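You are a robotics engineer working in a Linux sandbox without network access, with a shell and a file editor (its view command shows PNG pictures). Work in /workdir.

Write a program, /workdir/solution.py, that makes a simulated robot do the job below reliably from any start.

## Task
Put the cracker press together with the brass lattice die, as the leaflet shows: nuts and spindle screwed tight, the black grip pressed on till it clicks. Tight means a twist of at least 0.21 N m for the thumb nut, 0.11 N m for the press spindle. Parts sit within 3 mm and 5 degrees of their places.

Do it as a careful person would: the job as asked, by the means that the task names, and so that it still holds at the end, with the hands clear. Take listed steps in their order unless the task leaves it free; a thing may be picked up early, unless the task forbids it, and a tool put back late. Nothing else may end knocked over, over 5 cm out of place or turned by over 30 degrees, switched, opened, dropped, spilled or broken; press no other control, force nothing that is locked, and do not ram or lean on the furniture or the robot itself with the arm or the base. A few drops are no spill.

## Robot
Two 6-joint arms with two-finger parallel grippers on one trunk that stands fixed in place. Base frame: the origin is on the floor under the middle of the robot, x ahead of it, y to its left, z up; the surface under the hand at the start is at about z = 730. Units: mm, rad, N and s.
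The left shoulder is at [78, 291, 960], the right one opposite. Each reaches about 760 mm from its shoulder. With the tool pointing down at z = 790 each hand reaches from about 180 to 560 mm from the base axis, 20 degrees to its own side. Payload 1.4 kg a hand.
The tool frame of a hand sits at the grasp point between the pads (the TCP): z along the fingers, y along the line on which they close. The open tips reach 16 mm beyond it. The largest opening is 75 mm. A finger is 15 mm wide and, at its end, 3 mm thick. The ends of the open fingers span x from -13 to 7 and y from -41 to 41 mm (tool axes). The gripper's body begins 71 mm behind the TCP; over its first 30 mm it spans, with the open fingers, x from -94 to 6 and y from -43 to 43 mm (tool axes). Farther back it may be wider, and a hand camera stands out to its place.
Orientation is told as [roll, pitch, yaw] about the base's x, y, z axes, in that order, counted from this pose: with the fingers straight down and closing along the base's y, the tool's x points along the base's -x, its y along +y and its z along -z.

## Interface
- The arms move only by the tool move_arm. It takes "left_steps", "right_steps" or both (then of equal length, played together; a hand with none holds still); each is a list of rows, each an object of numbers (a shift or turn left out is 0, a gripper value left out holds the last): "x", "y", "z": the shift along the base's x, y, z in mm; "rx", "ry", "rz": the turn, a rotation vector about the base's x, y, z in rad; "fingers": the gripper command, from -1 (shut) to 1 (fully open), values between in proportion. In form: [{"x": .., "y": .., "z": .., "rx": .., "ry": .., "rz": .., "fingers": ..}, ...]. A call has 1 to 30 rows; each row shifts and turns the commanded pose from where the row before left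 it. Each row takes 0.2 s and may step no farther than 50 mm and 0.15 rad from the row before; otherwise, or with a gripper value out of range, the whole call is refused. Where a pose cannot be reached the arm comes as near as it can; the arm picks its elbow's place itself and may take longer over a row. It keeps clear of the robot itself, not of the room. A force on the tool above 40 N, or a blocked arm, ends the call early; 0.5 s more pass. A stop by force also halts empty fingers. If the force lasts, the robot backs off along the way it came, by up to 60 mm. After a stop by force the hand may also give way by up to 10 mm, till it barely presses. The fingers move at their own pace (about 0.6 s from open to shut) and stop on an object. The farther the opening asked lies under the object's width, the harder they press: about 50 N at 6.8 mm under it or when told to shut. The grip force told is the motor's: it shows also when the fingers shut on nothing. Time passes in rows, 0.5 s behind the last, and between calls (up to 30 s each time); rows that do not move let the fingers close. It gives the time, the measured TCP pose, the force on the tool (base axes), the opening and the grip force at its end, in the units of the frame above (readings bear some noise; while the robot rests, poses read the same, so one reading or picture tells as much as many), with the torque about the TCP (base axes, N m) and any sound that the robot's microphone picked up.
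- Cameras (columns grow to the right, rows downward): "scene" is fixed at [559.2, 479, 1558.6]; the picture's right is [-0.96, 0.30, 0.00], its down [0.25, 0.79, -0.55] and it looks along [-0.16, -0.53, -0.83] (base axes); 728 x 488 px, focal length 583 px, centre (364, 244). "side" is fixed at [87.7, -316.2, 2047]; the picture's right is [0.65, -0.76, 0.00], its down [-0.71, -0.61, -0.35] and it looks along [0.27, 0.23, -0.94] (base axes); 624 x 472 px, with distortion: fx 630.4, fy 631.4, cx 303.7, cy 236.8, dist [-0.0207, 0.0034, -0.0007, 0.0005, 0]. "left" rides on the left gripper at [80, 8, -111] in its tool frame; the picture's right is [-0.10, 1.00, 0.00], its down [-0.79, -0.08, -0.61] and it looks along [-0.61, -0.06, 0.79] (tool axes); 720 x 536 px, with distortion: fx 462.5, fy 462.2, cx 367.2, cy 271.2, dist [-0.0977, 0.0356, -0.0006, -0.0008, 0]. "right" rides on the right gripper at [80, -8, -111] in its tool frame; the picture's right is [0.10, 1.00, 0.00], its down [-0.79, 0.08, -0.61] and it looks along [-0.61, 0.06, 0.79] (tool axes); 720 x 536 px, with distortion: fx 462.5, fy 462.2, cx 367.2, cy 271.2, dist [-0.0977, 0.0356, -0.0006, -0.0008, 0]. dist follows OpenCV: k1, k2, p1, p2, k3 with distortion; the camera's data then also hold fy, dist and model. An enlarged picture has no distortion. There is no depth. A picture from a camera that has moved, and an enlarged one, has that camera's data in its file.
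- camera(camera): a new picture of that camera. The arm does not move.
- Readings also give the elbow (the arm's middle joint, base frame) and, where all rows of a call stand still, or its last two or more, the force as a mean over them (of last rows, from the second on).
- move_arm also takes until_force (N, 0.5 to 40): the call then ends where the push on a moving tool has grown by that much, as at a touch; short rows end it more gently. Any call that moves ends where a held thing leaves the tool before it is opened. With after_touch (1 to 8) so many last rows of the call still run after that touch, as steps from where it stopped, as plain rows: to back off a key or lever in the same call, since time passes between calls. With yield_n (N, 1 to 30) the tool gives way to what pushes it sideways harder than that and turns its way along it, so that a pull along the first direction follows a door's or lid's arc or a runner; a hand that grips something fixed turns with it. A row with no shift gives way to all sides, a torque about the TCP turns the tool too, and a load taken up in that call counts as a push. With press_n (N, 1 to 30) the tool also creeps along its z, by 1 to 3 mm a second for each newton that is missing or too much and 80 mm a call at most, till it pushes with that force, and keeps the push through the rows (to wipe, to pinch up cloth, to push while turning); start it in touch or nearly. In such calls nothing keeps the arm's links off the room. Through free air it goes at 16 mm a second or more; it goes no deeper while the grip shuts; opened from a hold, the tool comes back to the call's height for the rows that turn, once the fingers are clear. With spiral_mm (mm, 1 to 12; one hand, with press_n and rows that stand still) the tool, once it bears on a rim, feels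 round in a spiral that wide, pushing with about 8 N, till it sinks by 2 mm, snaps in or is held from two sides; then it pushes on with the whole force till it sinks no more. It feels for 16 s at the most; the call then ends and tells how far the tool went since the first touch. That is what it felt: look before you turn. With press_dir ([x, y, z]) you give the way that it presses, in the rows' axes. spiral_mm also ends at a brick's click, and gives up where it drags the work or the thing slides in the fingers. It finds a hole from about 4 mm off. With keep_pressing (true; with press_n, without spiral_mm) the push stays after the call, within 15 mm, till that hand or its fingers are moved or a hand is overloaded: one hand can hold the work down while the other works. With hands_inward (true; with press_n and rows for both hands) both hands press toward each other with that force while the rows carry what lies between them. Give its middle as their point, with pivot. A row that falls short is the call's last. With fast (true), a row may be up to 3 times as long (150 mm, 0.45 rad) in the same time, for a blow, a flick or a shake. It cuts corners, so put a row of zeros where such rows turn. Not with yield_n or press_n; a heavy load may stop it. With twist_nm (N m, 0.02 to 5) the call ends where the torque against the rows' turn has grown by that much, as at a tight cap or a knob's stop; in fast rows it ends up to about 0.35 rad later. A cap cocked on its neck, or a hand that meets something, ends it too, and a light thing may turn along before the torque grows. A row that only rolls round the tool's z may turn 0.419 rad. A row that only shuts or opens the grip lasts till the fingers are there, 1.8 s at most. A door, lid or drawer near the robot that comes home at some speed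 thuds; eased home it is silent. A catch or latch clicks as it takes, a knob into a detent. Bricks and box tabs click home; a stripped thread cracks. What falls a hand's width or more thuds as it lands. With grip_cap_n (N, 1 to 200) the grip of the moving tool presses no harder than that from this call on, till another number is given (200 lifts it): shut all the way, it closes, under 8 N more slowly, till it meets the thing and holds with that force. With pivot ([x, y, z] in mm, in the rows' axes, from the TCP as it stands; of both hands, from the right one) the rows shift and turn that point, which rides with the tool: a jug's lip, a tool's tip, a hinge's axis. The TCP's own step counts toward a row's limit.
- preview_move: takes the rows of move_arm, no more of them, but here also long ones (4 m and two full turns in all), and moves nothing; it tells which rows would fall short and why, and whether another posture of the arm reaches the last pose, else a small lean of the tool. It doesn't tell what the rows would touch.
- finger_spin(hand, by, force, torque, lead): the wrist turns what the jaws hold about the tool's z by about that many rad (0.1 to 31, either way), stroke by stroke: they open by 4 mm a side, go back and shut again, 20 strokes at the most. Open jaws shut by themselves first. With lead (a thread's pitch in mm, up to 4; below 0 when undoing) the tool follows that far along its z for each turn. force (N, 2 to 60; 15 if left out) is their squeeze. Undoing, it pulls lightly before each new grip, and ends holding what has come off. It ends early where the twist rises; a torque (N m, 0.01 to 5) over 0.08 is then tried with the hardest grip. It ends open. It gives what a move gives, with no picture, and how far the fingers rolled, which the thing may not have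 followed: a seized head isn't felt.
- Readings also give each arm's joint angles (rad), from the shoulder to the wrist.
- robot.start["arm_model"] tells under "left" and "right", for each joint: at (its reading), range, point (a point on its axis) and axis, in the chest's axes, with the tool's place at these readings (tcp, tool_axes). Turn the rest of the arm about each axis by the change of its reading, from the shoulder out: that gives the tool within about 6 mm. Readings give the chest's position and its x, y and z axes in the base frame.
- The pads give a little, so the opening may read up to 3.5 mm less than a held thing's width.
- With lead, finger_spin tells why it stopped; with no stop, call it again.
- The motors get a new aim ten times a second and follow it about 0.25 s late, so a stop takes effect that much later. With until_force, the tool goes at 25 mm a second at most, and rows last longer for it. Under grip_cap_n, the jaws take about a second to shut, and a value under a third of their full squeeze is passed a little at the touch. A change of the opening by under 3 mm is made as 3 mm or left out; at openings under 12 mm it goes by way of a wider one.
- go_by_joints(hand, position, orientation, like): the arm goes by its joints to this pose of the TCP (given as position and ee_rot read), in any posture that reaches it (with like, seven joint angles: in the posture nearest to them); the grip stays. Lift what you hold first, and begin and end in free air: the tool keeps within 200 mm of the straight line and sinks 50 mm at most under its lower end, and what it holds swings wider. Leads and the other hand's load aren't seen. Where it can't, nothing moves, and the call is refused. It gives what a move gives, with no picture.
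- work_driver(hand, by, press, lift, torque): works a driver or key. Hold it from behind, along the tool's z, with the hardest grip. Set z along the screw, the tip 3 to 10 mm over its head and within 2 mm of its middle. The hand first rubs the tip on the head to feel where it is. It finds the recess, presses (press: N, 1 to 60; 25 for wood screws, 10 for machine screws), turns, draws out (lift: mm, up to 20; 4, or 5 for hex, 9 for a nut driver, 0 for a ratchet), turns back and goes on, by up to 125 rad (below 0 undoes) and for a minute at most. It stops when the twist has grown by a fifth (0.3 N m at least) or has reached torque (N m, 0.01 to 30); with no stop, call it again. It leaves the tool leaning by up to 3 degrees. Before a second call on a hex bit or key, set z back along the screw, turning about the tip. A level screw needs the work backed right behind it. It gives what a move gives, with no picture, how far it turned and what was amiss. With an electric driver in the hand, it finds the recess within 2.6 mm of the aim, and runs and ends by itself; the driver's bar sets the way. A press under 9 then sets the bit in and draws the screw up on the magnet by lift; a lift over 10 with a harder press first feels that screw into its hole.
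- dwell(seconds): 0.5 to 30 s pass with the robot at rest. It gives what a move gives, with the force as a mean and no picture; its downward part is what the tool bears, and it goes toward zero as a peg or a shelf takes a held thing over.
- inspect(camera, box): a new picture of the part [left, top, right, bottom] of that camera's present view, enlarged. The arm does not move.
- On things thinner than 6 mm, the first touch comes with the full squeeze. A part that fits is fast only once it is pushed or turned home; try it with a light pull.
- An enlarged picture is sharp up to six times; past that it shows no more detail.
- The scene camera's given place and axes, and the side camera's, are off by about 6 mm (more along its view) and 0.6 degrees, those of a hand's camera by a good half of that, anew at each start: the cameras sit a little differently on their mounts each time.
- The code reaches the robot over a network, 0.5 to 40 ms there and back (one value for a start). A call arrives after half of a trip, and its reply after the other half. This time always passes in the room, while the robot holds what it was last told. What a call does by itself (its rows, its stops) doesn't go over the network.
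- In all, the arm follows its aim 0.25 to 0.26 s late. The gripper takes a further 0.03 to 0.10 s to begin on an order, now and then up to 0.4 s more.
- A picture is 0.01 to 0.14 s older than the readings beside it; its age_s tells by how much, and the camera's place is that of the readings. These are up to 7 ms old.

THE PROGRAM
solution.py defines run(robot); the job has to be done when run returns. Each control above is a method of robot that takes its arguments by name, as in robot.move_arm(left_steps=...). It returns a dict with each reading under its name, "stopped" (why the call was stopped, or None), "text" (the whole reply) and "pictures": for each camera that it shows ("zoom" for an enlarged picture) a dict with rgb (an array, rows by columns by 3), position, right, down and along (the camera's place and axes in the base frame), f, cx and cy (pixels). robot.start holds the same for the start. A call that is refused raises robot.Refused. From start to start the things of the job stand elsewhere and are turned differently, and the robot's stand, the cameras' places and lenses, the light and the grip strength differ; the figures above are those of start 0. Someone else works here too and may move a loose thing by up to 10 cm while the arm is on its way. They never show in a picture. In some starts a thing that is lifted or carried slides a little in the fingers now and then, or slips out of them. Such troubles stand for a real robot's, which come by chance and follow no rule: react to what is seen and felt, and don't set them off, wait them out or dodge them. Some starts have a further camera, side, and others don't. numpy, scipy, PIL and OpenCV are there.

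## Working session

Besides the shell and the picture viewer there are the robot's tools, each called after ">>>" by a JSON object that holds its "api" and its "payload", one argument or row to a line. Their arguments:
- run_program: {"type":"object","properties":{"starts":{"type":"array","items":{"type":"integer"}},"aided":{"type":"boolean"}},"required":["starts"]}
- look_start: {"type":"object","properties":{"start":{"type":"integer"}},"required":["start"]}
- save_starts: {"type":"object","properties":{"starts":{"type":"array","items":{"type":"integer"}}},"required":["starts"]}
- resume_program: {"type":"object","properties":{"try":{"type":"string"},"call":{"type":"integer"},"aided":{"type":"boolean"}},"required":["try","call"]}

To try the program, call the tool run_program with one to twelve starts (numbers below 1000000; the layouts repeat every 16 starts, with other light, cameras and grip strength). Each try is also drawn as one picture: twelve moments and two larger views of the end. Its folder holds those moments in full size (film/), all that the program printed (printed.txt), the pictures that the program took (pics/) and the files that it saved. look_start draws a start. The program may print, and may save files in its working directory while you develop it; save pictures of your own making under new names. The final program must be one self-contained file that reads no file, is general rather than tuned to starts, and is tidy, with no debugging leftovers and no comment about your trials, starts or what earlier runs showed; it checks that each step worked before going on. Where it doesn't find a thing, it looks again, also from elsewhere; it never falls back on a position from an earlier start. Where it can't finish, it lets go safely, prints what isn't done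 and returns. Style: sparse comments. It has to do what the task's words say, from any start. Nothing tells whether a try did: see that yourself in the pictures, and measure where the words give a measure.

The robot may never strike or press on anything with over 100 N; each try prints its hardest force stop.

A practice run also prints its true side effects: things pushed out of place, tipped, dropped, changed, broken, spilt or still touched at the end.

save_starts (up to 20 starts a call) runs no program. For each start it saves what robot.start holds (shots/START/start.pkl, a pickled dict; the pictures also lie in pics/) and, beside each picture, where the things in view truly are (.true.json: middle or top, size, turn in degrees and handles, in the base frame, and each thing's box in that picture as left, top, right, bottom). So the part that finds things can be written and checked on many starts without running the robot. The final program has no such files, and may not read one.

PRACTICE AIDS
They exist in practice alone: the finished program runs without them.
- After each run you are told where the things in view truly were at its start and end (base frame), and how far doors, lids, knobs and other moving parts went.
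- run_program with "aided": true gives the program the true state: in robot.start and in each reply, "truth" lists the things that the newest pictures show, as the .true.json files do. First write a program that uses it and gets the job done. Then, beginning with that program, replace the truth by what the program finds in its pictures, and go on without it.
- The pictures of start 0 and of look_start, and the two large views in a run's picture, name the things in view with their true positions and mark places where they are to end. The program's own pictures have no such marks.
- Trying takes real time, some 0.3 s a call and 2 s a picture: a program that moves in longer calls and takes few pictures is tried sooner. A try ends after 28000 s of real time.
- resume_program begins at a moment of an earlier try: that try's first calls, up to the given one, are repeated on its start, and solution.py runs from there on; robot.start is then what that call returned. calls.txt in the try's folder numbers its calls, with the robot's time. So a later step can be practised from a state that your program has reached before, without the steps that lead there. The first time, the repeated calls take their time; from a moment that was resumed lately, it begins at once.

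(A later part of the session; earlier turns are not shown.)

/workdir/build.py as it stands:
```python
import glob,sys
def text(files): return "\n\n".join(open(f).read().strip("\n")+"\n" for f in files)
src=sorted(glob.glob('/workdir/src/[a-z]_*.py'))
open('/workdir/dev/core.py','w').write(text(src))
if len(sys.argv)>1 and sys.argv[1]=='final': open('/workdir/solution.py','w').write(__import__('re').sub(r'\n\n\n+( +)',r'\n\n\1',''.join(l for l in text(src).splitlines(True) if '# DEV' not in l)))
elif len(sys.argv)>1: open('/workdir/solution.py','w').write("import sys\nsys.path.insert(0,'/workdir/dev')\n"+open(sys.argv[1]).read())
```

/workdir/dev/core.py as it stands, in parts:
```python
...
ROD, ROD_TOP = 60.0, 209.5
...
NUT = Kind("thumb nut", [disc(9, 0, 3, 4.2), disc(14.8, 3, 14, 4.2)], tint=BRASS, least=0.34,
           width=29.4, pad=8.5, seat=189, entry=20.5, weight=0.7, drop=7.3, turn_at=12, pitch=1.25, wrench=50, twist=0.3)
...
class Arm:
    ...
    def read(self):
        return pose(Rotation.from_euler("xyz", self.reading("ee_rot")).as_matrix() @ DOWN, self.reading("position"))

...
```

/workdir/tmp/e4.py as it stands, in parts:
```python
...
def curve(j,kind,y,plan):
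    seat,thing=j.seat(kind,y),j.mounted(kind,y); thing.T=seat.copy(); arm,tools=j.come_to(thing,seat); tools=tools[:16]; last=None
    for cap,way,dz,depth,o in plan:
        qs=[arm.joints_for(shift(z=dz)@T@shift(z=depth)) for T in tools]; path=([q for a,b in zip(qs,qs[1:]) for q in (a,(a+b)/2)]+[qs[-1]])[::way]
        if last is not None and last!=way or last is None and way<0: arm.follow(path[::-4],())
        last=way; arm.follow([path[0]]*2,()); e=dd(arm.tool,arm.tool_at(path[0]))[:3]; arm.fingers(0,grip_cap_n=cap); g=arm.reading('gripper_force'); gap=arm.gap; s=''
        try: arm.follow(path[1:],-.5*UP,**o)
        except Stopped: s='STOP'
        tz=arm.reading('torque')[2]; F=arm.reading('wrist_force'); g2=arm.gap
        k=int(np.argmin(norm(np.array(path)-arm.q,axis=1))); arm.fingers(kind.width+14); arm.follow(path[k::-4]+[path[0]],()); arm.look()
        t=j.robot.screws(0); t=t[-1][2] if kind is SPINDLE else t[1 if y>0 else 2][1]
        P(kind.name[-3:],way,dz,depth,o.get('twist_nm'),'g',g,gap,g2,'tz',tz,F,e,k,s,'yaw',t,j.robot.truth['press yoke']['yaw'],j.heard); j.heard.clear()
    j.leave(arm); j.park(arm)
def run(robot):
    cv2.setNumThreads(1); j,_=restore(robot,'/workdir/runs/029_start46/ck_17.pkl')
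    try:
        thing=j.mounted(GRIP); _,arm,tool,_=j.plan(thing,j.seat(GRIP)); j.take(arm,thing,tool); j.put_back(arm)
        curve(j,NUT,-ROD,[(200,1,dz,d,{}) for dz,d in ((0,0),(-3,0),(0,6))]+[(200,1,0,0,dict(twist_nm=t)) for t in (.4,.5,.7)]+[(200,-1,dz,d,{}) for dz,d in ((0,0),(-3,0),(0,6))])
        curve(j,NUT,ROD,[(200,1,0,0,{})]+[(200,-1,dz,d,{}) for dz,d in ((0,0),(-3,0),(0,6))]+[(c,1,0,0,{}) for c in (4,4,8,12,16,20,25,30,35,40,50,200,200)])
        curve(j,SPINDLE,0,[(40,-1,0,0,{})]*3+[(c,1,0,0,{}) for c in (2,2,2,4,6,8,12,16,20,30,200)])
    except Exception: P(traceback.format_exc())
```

```bash
cd /workdir; grep -v -E "^  (seen|at|load|gap)|^    err|STOP [0-9]" runs/035_start46/log.txt | cut -c1-170
```

```text
sweep right 31 57.00000000000001
  gauge thumb nut 0.57 0.53 [ 0.3   0.17 -0.25] count 0.0 [('yoke', 925.0, 0), (938.0, -116.0, 0), (938.0, -26.0, 0), ('sp', 938.0, 174.0, 0)]
nut 1 0 0 None g 55.6 29.7 27.7 tz 0.26 [ 4.1  0.6 -0.4] [-0.91  0.03 -1.86] 30  yaw -65.0 -90.0 []
nut 1 -3 0 None g 56.1 28.6 27.9 tz 0.22 [ 2.2 -2.1  1.5] [ 0.67 -0.12 -0.51] 30  yaw -68.0 -91.0 []
nut 1 0 6 None g 55.7 28.6 27.7 tz 0.28 [ 4.2  2.  -0.5] [ 0.63  0.94 -0.01] 30  yaw -68.0 -90.0 []
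nut 1 0 0 0.4 g 56.1 28.6 28.6 tz -0.16 [-7.3  1.3 -3.1] [-0.12  0.07  0.96] 1 STOP yaw -68.0 -90.0 []
nut 1 0 0 0.5 g 56.5 28.6 28.6 tz 0.0 [-4.4  0.6 -1.5] [-0.04 -0.15  2.33] 1 STOP yaw -68.0 -90.0 []
nut 1 0 0 0.7 g 55.7 28.6 27.9 tz 0.26 [ 1.  -1.4  0.9] [ 0.16 -0.24  3.07] 15 STOP yaw -68.0 -91.0 []
nut -1 0 0 None g 56.1 27.7 28.8 tz -0.06 [ 6.5 -0.1  1.5] [ 0.21 -0.29 -0.6 ] 30  yaw -65.0 -90.0 []
nut -1 -3 0 None g 55.8 27.7 28.8 tz -0.1 [6.3 1.4 2.1] [0.08 1.34 2.06] 30  yaw -62.0 -90.0 []
nut -1 0 6 None g 55.9 28.1 28.8 tz -0.16 [-4.9 -1.3  1.5] [-6.14  0.37  0.87] 30  yaw -60.0 -90.0 []
sweep left 31 57.00000000000001
  gauge thumb nut 0.66 0.44 [ 0.19 -0.08  0.36] count 0.0 [('yoke', 925.0, 0), (938.0, -113.0, 0), (938.0, -60.0, 0), ('sp', 938.0, 174.0, 0)]
nut 1 0 0 None g 56.3 28.6 27.5 tz 0.47 [-3.   0.4 -1.6] [ 2.82 -0.74  0.86] 29  yaw -113.0 -90.0 []
nut -1 0 0 None g 56.2 27.5 28.8 tz -0.22 [-0.8  4.7  0.1] [ 2.39  0.54 -0.33] 30  yaw -110.0 -90.0 []
nut -1 -3 0 None g 55.6 28.1 27.7 tz -0.08 [ 2.  -2.4  1.5] [ 3.41 -1.    1.15] 30  yaw -53.0 -91.0 []
nut -1 0 6 None g 55.8 28.6 28.6 tz -0.09 [-2.3  4.2  0.6] [ 3.86 -0.45  1.17] 30  yaw 7.0 -91.0 []
nut 1 0 0 None g 6.3 29.5 29.2 tz 0.07 [-0.5 -1.4 -1.3] [ 3.25 -0.95  0.01] 30  yaw 2.0 -91.0 []
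nut 1 0 0 None g 6.6 29.5 28.6 tz 0.12 [-1.5 -0.7 -0.2] [ 2.66 -1.05 -0.76] 30  yaw -2.0 -91.0 []
nut 1 0 0 None g 9.7 29.5 28.8 tz 0.05 [ 1.  -0.2  0.4] [ 2.57 -0.14 -0.28] 29  yaw -2.0 -91.0 []
nut 1 0 0 None g 9.1 29.5 28.6 tz 0.09 [-0.5 -2.1  0.3] [ 1.4  -1.13  0.61] 29  yaw -2.0 -91.0 []
nut 1 0 0 None g 15.4 29.3 28.4 tz 0.03 [ 0.8 -2.2 -0.3] [ 1.89 -1.74 -0.59] 29  yaw -6.0 -91.0 []
nut 1 0 0 None g 16.3 29.2 29.0 tz 0.17 [-2.7  0.3  0.6] [ 2.19 -2.66 -1.09] 29  yaw -28.0 -91.0 []
nut 1 0 0 None g 21.3 29.0 29.0 tz 0.41 [-6.3  0.6  1.1] [ 2.49 -2.83 -0.34] 29  yaw -29.0 -91.0 []
nut 1 0 0 None g 26.6 29.0 28.8 tz 0.38 [-6.1  0.8 -0.3] [ 2.49 -2.85 -1.2 ] 29  yaw -30.0 -91.0 []
nut 1 0 0 None g 31.3 29.0 29.0 tz 0.22 [-5.6  2.1 -0.2] [ 1.97 -2.85 -1.08] 29  yaw -63.0 -91.0 []
nut 1 0 0 None g 37.1 28.6 28.8 tz 0.52 [-2.7 -1.3  2.7] [ 2.58 -2.65 -1.2 ] 29  yaw -64.0 -91.0 []
nut 1 0 0 None g 46.3 28.6 28.3 tz 0.34 [-1.8  0.5 -0.4] [ 1.97 -3.87 -0.56] 29  yaw -107.0 -91.0 []
nut 1 0 0 None g 56.0 28.8 27.7 tz 0.35 [-1.1 -0.8 -0.5] [ 2.48 -4.16 -1.19] 29  yaw -147.0 -91.0 []
nut 1 0 0 None g 55.9 28.8 28.4 tz 0.88 [ 2.2 -4.4  1.2] [ 1.8  -3.85 -1.82] 29  yaw -174.0 -91.0 []
sweep right 33 50.00000000000001
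  gauge spindle 0.57 0.63 [0.02 0.16 0.6 ] count 0.0 [('yoke', 925.0, 0), (938.0, -174.0, 0), (938.0, -57.0, 0), ('sp', 938.0, 174.0, 0)]
dle -1 0 0 None g 36.4 27.2 27.2 tz -0.03 [-3.4 -0.4 -0.3] [-1.47  0.41 -3.16] 30  yaw -126.0 -91.0 []
dle -1 0 0 None g 33.4 27.2 27.2 tz -0.08 [-4.8 -0.3 -0.4] [-2.    0.24 -2.73] 30  yaw -67.0 -91.0 []
dle -1 0 0 None g 33.6 27.4 27.2 tz -0.12 [-12.   -1.2  -0.5] [-2.05 -0.41 -2.77] 30  yaw -8.0 -91.0 []
dle 1 0 0 None g 5.6 27.7 27.7 tz -0.04 [-2.5 -1.6 -0.1] [ 2.05 -0.94  1.49] 30  yaw -65.0 -91.0 []
dle 1 0 0 None g 6.6 27.5 27.4 tz 0.03 [2.2 1.1 1.5] [ 2.53 -0.76  1.84] 30  yaw -126.0 -91.0 []
dle 1 0 0 None g 3.1 27.9 27.5 tz 0.13 [2.8 0.9 0.5] [ 1.95 -0.73  0.54] 30  yaw -167.0 -91.0 []
dle 1 0 0 None g 6.6 27.7 27.4 tz 0.14 [ 3.5  0.7 -2.2] [ 2.62 -1.44  0.63] 30  yaw -172.0 -91.0 []
dle 1 0 0 None g 6.8 27.7 27.5 tz 0.14 [-4.7 -2.1 -2.4] [ 2.85 -0.91  0.9 ] 30  yaw -174.0 -91.0 []
dle 1 0 0 None g 9.8 27.5 27.7 tz 0.19 [2.9 0.5 2.4] [ 3.04 -0.54  1.69] 30  yaw 174.0 -91.0 []
dle 1 0 0 None g 16.2 27.5 27.7 tz 0.2 [3.3 1.5 0.7] [ 3.63 -1.02  0.51] 29  yaw 174.0 -91.0 []
dle 1 0 0 None g 15.5 27.4 27.5 tz 0.3 [-0.1 -2.5  0.5] [ 3.44 -0.82  2.08] 30  yaw 174.0 -91.0 []
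dle 1 0 0 None g 16.9 27.4 27.5 tz 0.25 [2.4 0.  1.2] [ 3.64 -0.9   0.99] 29  yaw 174.0 -91.0 []
dle 1 0 0 None g 26.6 27.2 27.4 tz 0.5 [-2.1 -4.  -0.9] [ 3.66 -0.59  1.04] 29  yaw 174.0 -91.0 []
dle 1 0 0 None g 55.7 26.8 26.8 tz 0.69 [ 3.7 -0.8  1.2] [ 4.83 -1.46  0.36] 29  yaw 174.0 -91.0 []
```

```bash
cd /workdir && ls runs/035_start46/pics | head -5; ls runs/035_start46/pics | wc -l; grep -h -o '"name": "thumb nut"[^}]*}' shots/0/pics/*scene*.true.json | head -2; python3 - <<'E'
import glob,cv2,numpy as np
fs=sorted(glob.glob('/workdir/runs/035_start46/pics/*_right.png')); print([f[-16:] for f in fs[:14]])
ims=[cv2.imread(f) for f in (fs[6],fs[9])]
cv2.imwrite('/workdir/tmp/a.png',np.hstack([cv2.resize(i[130:400,230:500],None,fx=2.6,fy=2.6,interpolation=cv2.INTER_CUBIC) for i in ims]))
E
```

```text
1005_left.json
1005_left.png
1011_left.json
1011_left.png
1017_left.json
96
"name": "thumb nut", "centre": [582.0, -108.0, 749.0], "size": [30.0, 29.0, 14.0], "yaw": 52.0, "tilt": 0, "foot_top_z": [742.0, 756.0], "box": [231, 225, 250, 243]}
"name": "thumb nut", "centre": [326.0, -324.0, 749.0], "size": [30.0, 29.0, 14.0], "yaw": 76.0, "tilt": 0, "foot_top_z": [742.0, 756.0], "box": [342, 107, 358, 122]}
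['s/1048_right.png', 's/1056_right.png', 's/1062_right.png', 's/1068_right.png', 's/1075_right.png', 's/1081_right.png', 's/1088_right.png', 's/1094_right.png', 's/1100_right.png', 's/1106_right.png', 's/1112_right.png', 's/1118_right.png', 's/1124_right.png', 's/1130_right.png']
```

View /workdir/tmp/a.png

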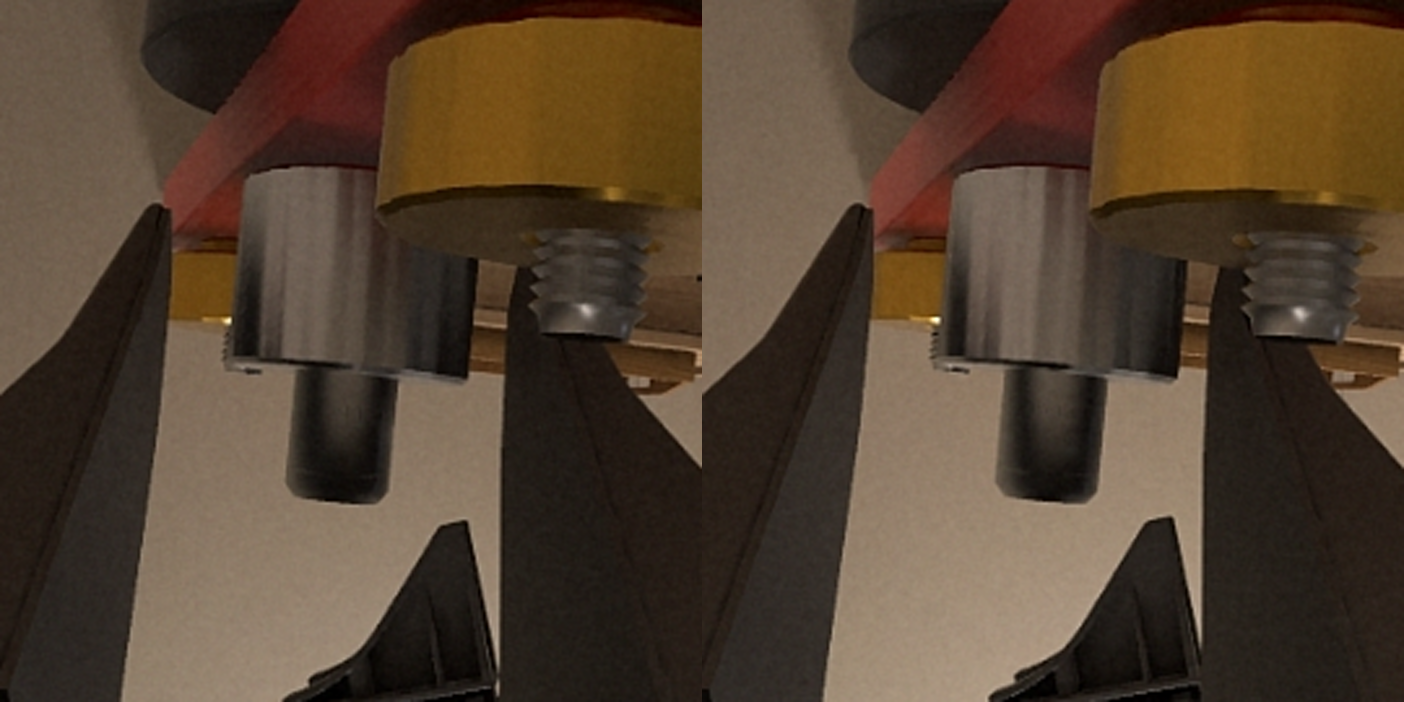

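```bash
cd /workdir && python3 - <<'E'
s=open('/workdir/tmp/e4.py').read()
s=s.replace("tools=tools[:16]; last","tools=tools[:28]; last").replace("path=([q for a,b in zip(qs,qs[1:]) for q in (a,(a+b)/2)]+[qs[-1]])[::way]","path=qs[::way]").replace("path[::-4]","path[::-2]").replace("path[k::-4]","path[k::-2]")
a=s.index("        curve(j,NUT,-ROD"); b=s.index("    except Exception")
s=s[:a]+"""        curve(j,NUT,ROD,[(44,1,1,2,{})]*4+[(200,1,1,2,{})]*3)
        curve(j,NUT,-ROD,[(44,1,1,2,{})]*4+[(200,1,1,2,{})]*4+[(200,-1,1,2,{})]*5+[(20,1,1,2,{})]*3+[(30,1,1,2,{})]*3+[(44,1,1,2,{})]*3+[(200,1,1,2,{})]*2)
        curve(j,NUT,ROD,[(200,1,1,2,{})]*2)
"""+s[b:]
s=s.replace("'tz',tz,F,e,k","'tz',tz,k")
open('/workdir/tmp/e4.py','w').write(s)
E
python3 build.py tmp/e4.py
```

```text
(no output)
```

>>> {"api": "resume_program", "payload": {
  "try": "029_start46",
  "call": 788,
  "aided": true
}}

```text
start 46: the program ran to its end; ended at 1983 s after 236 calls; force stops 0; side effects: none; picture: runs/036_start46/film.png
truly, at the start (base frame, mm): lattice die middle [439.0, 222.0, 759.0], turned -124.0 degrees; sealing ring middle [359.0, 57.0, 746.0], turned -16.0 degrees; press barrel middle [539.0, 142.0, 782.0], turned 180.0 degrees; piston middle [465.0, 125.0, 767.0], turned -90.0 degrees; barrel collar middle [549.0, 258.0, 749.0], turned 175.0 degrees; press yoke middle [314.0, -73.0, 748.0], turned -77.0 degrees; thumb nut middle [392.0, -346.0, 744.0], turned 173.0 degrees; thumb nut middle [385.0, -112.0, 749.0], turned -17.0 degrees; press spindle middle [552.0, -323.0, 756.0], turned -51.0 degrees; hand grip middle [503.0, -243.0, 757.0], turned 3.0 degrees; star die middle [350.0, 215.0, 759.0], turned -90.0 degrees; press stand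 middle [485.0, -25.0, 847.0], turned -90.0 degrees
truly, at the end (base frame, mm): lattice die middle [484.0, -25.0, 823.0], turned -125.0 degrees; sealing ring middle [484.0, -24.0, 826.0], turned -73.0 degrees; press barrel middle [483.0, -25.0, 870.0], turned 134.0 degrees; barrel collar middle [483.0, -23.0, 911.0], turned 144.0 degrees; press yoke middle [485.0, -25.0, 925.0], turned -92.0 degrees; thumb nut middle [483.0, -85.0, 938.0], turned -40.0 degrees; thumb nut middle [487.0, 35.0, 938.0], turned -100.0 degrees; press spindle middle [485.0, -25.0, 938.0], turned 173.0 degrees; hand grip middle [333.0, -30.0, 757.0], turned 36.0 degrees; star die middle [350.0, 215.0, 759.0], turned -90.0 degrees; orange t-shirt middle [560.0, -478.0, 752.0], its own corners (two of the hem, then the upper outer ends) [[583.0, -529.0, 733.0], [554.0, -474.0, 732.0], [622.0, -446.0, 731.0], [445.0, -522.0, 731.0]], the middle of its top edge [525.0, -433.0, 732.0], 22% lying open
```

```bash
cd /workdir; grep -v -E "^  (seen|at|load|gap)|^    err|STOP [0-9]" runs/036_start46/log.txt | sed 's/ 1 2 None//' | cut -c1-130
```

```text
sweep left 31 57.00000000000001
  gauge thumb nut 0.68 0.42 [ 0.16 -0.01  0.38] count 0.0 [('yoke', 925.0, 0), (938.0, -116.0, 0), (938.0, -26.0, 0), ('sp', 938.0
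nut 1 g 42.1 28.6 28.4 tz 0.5 27  yaw -116.0 -90.0 []
nut 1 g 43.6 28.6 28.4 tz 0.54 27  yaw -116.0 -90.0 []
nut 1 g 41.7 28.6 28.4 tz 0.54 27  yaw -115.0 -90.0 []
nut 1 g 41.9 28.6 28.6 tz 0.54 27  yaw -115.0 -90.0 []
nut 1 g 56.3 28.4 28.4 tz 0.75 27  yaw -116.0 -90.0 []
nut 1 g 56.2 28.6 28.4 tz 0.88 27  yaw -116.0 -91.0 []
nut 1 g 42.7 0.0 0.0 tz 0.09 27  yaw -116.0 -91.0 []
sweep right 31 57.00000000000001
  gauge thumb nut 0.5 0.53 [0.07 0.17 0.81] count 0.0 [('yoke', 925.0, 0), (938.0, -116.0, 0), (938.0, -26.0, 0), ('sp', 938.0, 17
nut 1 g 44.3 29.0 28.6 tz 0.61 27  yaw -68.0 -91.0 []
nut 1 g 43.9 28.6 28.6 tz 0.7 27  yaw -68.0 -91.0 []
nut 1 g 40.7 28.6 28.6 tz 0.57 27  yaw -68.0 -91.0 []
nut 1 g 40.9 28.6 28.6 tz 0.64 27  yaw -68.0 -91.0 []
nut 1 g 56.0 28.4 28.4 tz 0.78 27  yaw -68.0 -91.0 []
nut 1 g 55.7 28.6 28.4 tz 0.81 27  yaw -68.0 -91.0 []
nut 1 g 56.2 28.4 28.4 tz 0.81 27  yaw -68.0 -91.0 []
nut 1 g 56.0 28.4 28.4 tz 0.86 27  yaw -68.0 -91.0 []
nut -1 g 55.4 28.6 28.6 tz -0.17 27  yaw -31.0 -91.0 []
nut -1 g 56.1 28.6 28.8 tz -0.16 27  yaw -21.0 -91.0 []
nut -1 g 55.9 28.8 27.9 tz -0.14 27  yaw 61.0 -91.0 []
nut -1 g 56.0 28.1 27.7 tz -0.06 27  yaw 170.0 -91.0 []
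nut -1 g 55.8 27.9 27.7 tz -0.04 27  yaw -83.0 -90.0 []
nut 1 g 14.4 31.3 29.3 tz 0.15 27  yaw -171.0 -91.0 []
nut 1 g 16.6 31.5 28.4 tz 0.03 11 STOP yaw 172.0 -91.0 []
nut 1 g 16.5 28.4 28.3 tz 0.23 27  yaw 103.0 -91.0 []
nut 1 g 27.1 28.3 28.3 tz 0.2 27  yaw -3.0 -91.0 []
nut 1 g 27.1 28.3 28.1 tz 0.39 27  yaw -4.0 -91.0 []
nut 1 g 26.8 28.1 28.1 tz 0.21 27  yaw -5.0 -91.0 []
nut 1 g 44.0 28.1 27.9 tz 0.63 27  yaw -40.0 -91.0 []
nut 1 g 41.4 28.1 28.1 tz 0.6 27  yaw -40.0 -91.0 []
nut 1 g 40.8 27.9 28.1 tz 0.69 27  yaw -40.0 -92.0 []
nut 1 g 55.6 27.7 27.9 tz 0.71 27  yaw -40.0 -92.0 []
nut 1 g 56.5 27.9 27.7 tz 0.72 27  yaw -41.0 -92.0 []
sweep left 31 57.00000000000001
  gauge thumb nut 0.63 0.37 [0.   0.13 0.36] count 0.0 [('yoke', 925.0, 0), (938.0, -100.0, 0), (938.0, -41.0, 0), ('sp', 938.0, 1
nut 1 g 55.6 28.6 28.6 tz 0.36 27  yaw -100.0 -92.0 []
nut 1 g 56.0 28.6 28.6 tz 0.26 27  yaw -101.0 -92.0 []
```

```bash
cd /workdir; wc -l src/*.py; cat src/g_job.py
```

```text
  429 src/a_geo.py
  108 src/b_parts.py
  300 src/c_arm.py
  230 src/d_cell.py
  344 src/e_find.py
  250 src/f_hand.py
  272 src/g_job.py
 1933 total
# ---------------------------------------------------------------- the job

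NOTCH = 0.07


class Job(Handler):
    """Builds the press step by step."""

    def seat(self, kind, y=0.0):
        return self.stand @ shift(0, y, kind.seat) @ spin(pi / 2 * (kind is YOKE))

    def prepare(self):
        self.stand = self.find_stand()
        self.centre = self.stand[:3, 3].copy()
        self.fixed = [Thing(FRAME, self.stand), Thing(LEAFLET, shift(*self.centre))]
        for arm in self.arms:
            score = arm.find_fingers(self.robot.start["pictures"][arm.side])
            P("fingers", round(score, 2))  # DEV
        self.survey([view for arm in self.arms for view in self.calibrate(arm)])

    def fetch(self, kind, seat):
        """Pick a part up so that it can go on its seat: the arm, and its tool pose there."""
        for _ in range(4):
            thing, (cost, arm, first, last) = min(((t, self.plan(t, seat)) for t in self.find(kind)), key=lambda p: p[1][0])
            if not thing.examined:
                self.examine(arm or self.nearest(thing), thing)
                cost, arm, first, last = self.plan(thing, seat)
            P("plan", kind.name, arm and arm.side, round(cost, 1), arm and np.degrees([acos(-first[2, 2]), acos(-last[2, 2])]))  # DEV
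            if arm:
                self.take(arm, thing, first)
                return arm, last
            if not self.shunt(thing, seat):
                break
        raise Trouble(f"no way to bring the {kind.name} to the stand")

    def nearest(self, thing):
        return min(self.arms, key=lambda arm: norm(thing.middle - arm.chain.base))

    def make_way(self):
        """Lay the spindle anew if it would be hard to take once the yoke is on."""
        coming = [Thing(YOKE, self.seat(YOKE))] + [Thing(NUT, self.seat(NUT, y)) for y in (ROD, -ROD)]
        thing, = self.find(SPINDLE)
        if self.foresee(thing, self.seat(SPINDLE), coming) > 12:
            self.examine(self.nearest(thing), thing)
            self.shunt(thing, self.seat(SPINDLE), coming)

    def place(self, kind, y=0.0):
        seat = self.seat(kind, y)
        if kind in self.missing and self.seated(kind, seat):
            return
        arm, last = self.fetch(kind, seat)
        self.insert(arm, seat, last)
        self.release(arm)
        if not self.seated(kind, seat, arm):
            raise Trouble(f"the {kind.name} does not sit right")

    # ------------------------------------------------------------ screwing

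    def mounted(self, kind, y=0.0):
        return min((t for t in self.fixed if t.kind is kind), key=lambda t: norm(t.T[:3, 3] - self.seat(kind, y)[:3, 3]))

    def sweep(self, thing, seat):
        """The longest clear stroke about a screw's axis: the arm and its tool poses, clockwise from above."""
        kind, best = thing.kind, (0, None, None)
        yoke = [t for t in self.fixed if t.kind is YOKE]
        for arm, tilt in itertools.product(self.arms, rad([57, 65, 50, 42])):
            run = []
            for heading in np.arange(2.2, -2.2, -NOTCH):
                tool = shift(*seat[:3, 3] + kind.turn_at * UP) @ pose(aim(heading, tilt)) @ shift(z=-8)
                fine = (min(slack(arm.joints_for(shift(z=z) @ tool)) for z in (0, 10, 35)) > 0.08
                        and self.room(arm, tool, kind.width + 14, skip=[thing] + yoke, enough=10, alone=True) >= 10
                        and self.room(arm, shift(z=8) @ tool, kind.width + 14, skip=[thing], enough=10, alone=True) >= 10)
                run = run + [tool] if fine else []
                merit = min(len(run), 33) - 12 * abs(tilt - rad(57))
                if merit > best[0]:
                    best = merit, arm, run
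        if best[1] is None:
            raise NoWay(f"no room to turn the {kind.name}")
        return best[1:]

    def gauge(self, arm, thing, seat):
        """How far a screw stands above its seat, and how sure that is."""
        view = arm.look()
        s = self.anchor(arm, view)
        T = shift(z=thing.T[2, 3] - seat[2, 3]) @ seat
        T, score, _ = locate(view, thing.kind.shape, T, spread(0.5, 0.5, 1.5, 0.003, 0.003, 0.003), [(YOKED, self.stand)])
        self.snap("gauge", view, [(YOKED, self.stand), (thing.kind.shape, T)])  # DEV
        P("  gauge", thing.kind.name, round(s, 2), round(score, 2), dd(T, seat)[:3], "count", round(thing.T[2, 3] - seat[2, 3], 2), self.robot.screws(seat))  # DEV
        return T[2, 3] - seat[2, 3], score

    def come_to(self, thing, seat):
        arm, tools = self.sweep(thing, seat)
        P("sweep", arm.side, len(tools), np.degrees(acos(-tools[0][2, 2])))  # DEV
        height = thing.T[2, 3] - seat[2, 3]
        self.approach(arm, shift(z=height + 25) @ tools[0], thing.kind.width + 14)
        self.gauge(arm, thing, seat)
        arm.reach(shift(z=height) @ tools[0])
        return arm, tools

    def leave(self, arm):
        arm.reach(shift(z=28) @ arm.tool_at(arm.goal))

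    def stroke(self, arm, thing, seat, tools, squeeze, pace, **options):
        """Grip, turn and come back open. Gives the angle turned, and whether a rising twist ended it."""
        kind, height = thing.kind, max(thing.T[2, 3] - seat[2, 3], 0)
        qs = np.array([arm.joints_for(shift(z=height) @ T) for T in tools])

        def along(a, b, step):
            n = np.linspace(a, b, int(np.ceil(abs(b - a) / step)) + 1)[1:]
            return list(np.array([np.interp(n, np.arange(len(qs)), q) for q in qs.T]).T)

        arm.fingers(0, grip_cap_n=squeeze)
        gap, end, stopped = arm.gap, len(qs) - 1, False
        if abs(gap + 1 - kind.width) > 5:
            arm.fingers(kind.width + 14)
            raise Trouble(f"the fingers missed the {kind.name}")
        try:
            arm.follow(along(0, 1, min(pace, 1)) + along(1, end - 1, pace) + along(end - 1, end, min(pace, 1)), -0.5 * UP, **options)
        except Stopped:
            end, stopped = int(np.argmin(norm(qs - arm.q, axis=1))), True
        P("    stroke", end, stopped, gap, arm.gap, arm.reading("gripper_force"), arm.reading("torque"), dd(arm.tool, shift(z=height) @ tools[end]), self.heard)  # DEV
        arm.fingers(kind.width + 14)
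        arm.follow(along(end, 0, 2) + [qs[0]], ())
        thing.T = shift(z=-end * NOTCH / (2 * pi) * kind.pitch) @ thing.T
        return end * NOTCH, stopped

    def run_down(self, kind, y, left):
        """Turn a screw until it stands so far above its seat."""
        seat, thing = self.seat(kind, y), self.mounted(kind, y)
        arm, tools = self.come_to(thing, seat)
        for i in itertools.count(1):
            notches = int((thing.T[2, 3] - seat[2, 3] - left) / kind.pitch * 2 * pi / NOTCH)
            if notches < 3:
                break
            self.stroke(arm, thing, seat, tools[:notches + 1], 12, 2)
            if i % 3 == 0:
                self.gauge(arm, thing, seat)
        self.gauge(arm, thing, seat)
        self.leave(arm)

    def tighten(self, kind, y):
        """Turn a screw until it stops the hand. Gives the angle that took."""
        seat, thing, total = self.seat(kind, y), self.mounted(kind, y), 0
        arm, tools = self.come_to(thing, seat)
        for _ in range(10):
            angle, stopped = self.stroke(arm, thing, seat, tools[:16], kind.wrench, 0.5, twist_nm=kind.twist)
            total += angle
            self.gauge(arm, thing, seat)
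            if stopped:
                self.leave(arm)
                return total
        self.leave(arm)
        P("NOT TIGHT")  # DEV
        return total

    def tighten_nuts(self):
        for y in (ROD, -ROD, ROD, -ROD):
            P("tightened", y, self.tighten(NUT, y))

    def pressing_pose(self, thing):
        """The arm and the tool pose that bear on a part's top with the least give."""
        ways = []
        for arm, tilt in itertools.product(self.arms, rad(np.arange(15, 66, 5))):
            for tool in spun(thing.kind, thing.T, shift(z=thing.kind.height) @ pose(aim(0, tilt)) @ shift(-5, 0, -16)):
                q = arm.joints_for(tool)
                give = arm.chain.jacobian(q)[2] * -38 / STIFFNESS
                if min(slack(q), slack(q + give), slack(arm.joints_for(shift(z=30) @ tool))) > 0.03:
                    ways.append((abs(give).max(), arm, tool))
        for _, arm, tool in sorted(ways, key=lambda w: w[0]):
            if self.room(arm, tool, 0, skip=[thing], alone=True) > 10:
                return arm, tool
        raise NoWay(f"no room to press the {thing.kind.name}")

    def click(self):
        """Press on the grip with shut fingers, harder and harder, until it is heard to snap home."""
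        arm, tool = self.pressing_pose(self.mounted(GRIP))
        self.approach(arm, shift(z=20) @ tool, 0)
        if self.anchor(arm, arm.look()) < 0.35:
            raise Trouble("the stand is not where it was")
        arm.reach(shift(z=4) @ tool)
        arm.settle(shift(z=4) @ tool, 1.0, tries=3)
        arm.reach(tool, -3 * UP, rows=3)
        self.heard = [sound for sound in self.heard if "snap" in sound]
        try:
            for force in (8, 13, 18, 22, 26, 30, 30):
                arm.reach(tool, -1.2 * force * UP, rows=6, press_n=force, press_dir=[0, 0, -1])
                P("  press", force, arm.reading("wrist_force"), dd(arm.tool, tool), self.heard)  # DEV
                if self.heard or norm(diff(arm.tool, tool)[:2]) > 12:
                    break
            arm.reach(tool, rows=6)
        except Trouble:
            if not self.heard:
                raise
        finally:
            arm.reach(shift(z=30) @ tool, pace=8)
            arm.resync()
        if not self.heard:
            raise Trouble("the grip did not click")

    # ------------------------------------------------------------ the whole

    def free_hands(self):
        for arm in self.arms:
            if not self.holds(arm):
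                arm.load = None
                if arm.reading("gripper_force") > 2:
                    arm.fingers(arm.gap + 12)
            arm.withdraw()
        for arm in self.arms:
            if arm.load:
                self.park(self.other(arm))
                self.put_back(arm)
        for arm in self.arms:
            self.park(arm)

    def recover(self):
        self.stale = True
        self.free_hands()
        if self.stand is not None:
            self.check_stand()

    def steps(self):
        yield "find the parts", self.prepare
        for kind in (DIE, RING, BARREL, PISTON, COLLAR):
            yield f"set in the {kind.name}", partial(self.place, kind)
        yield "lay the spindle ready", self.make_way
        yield "put the yoke on", partial(self.place, YOKE)
        for y in (ROD, -ROD):
            yield "start a thumb nut", partial(self.place, NUT, y)
            yield "run a thumb nut down", partial(self.run_down, NUT, y, 0.2)
        yield "tighten the thumb nuts", self.tighten_nuts
        yield "start the spindle", partial(self.place, SPINDLE)
        yield "run the spindle down", partial(self.run_down, SPINDLE, 0, 0.3)
        yield "tighten the spindle", partial(self.tighten, SPINDLE, 0)
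        yield "put the grip on", partial(self.place, GRIP)
        yield "press the grip home", self.click

    def attempt(self, step):
        for tries in range(6):
            try:
                if tries:
                    self.recover()
                return step()
            except Trouble as trouble:
                P("TROUBLE", trouble, self.robot.n, self.now["time_s"])  # DEV
                last = trouble
        raise last

    def work(self, skip=0):
        steps = list(self.steps())
        for i, (name, step) in enumerate(steps):
            if i < skip:  # DEV
                continue  # DEV
            self.mark(i, name)  # DEV
            try:
                self.attempt(step)
            except Trouble as trouble:
                print(f"Stopped, as {trouble}. Not done:", "; ".join(name for name, _ in steps[i:]))
                break
        for _ in range(3):
            with suppress(Trouble):
                return self.free_hands()

    def mark(self, i, name):  # DEV
        import dbg  # DEV
        P("=====", i, name)  # DEV
        dbg.checkpoint(self, f"{i:02d}")  # DEV


def run(robot):
    cv2.setNumThreads(1)
    Job(robot).work()
```

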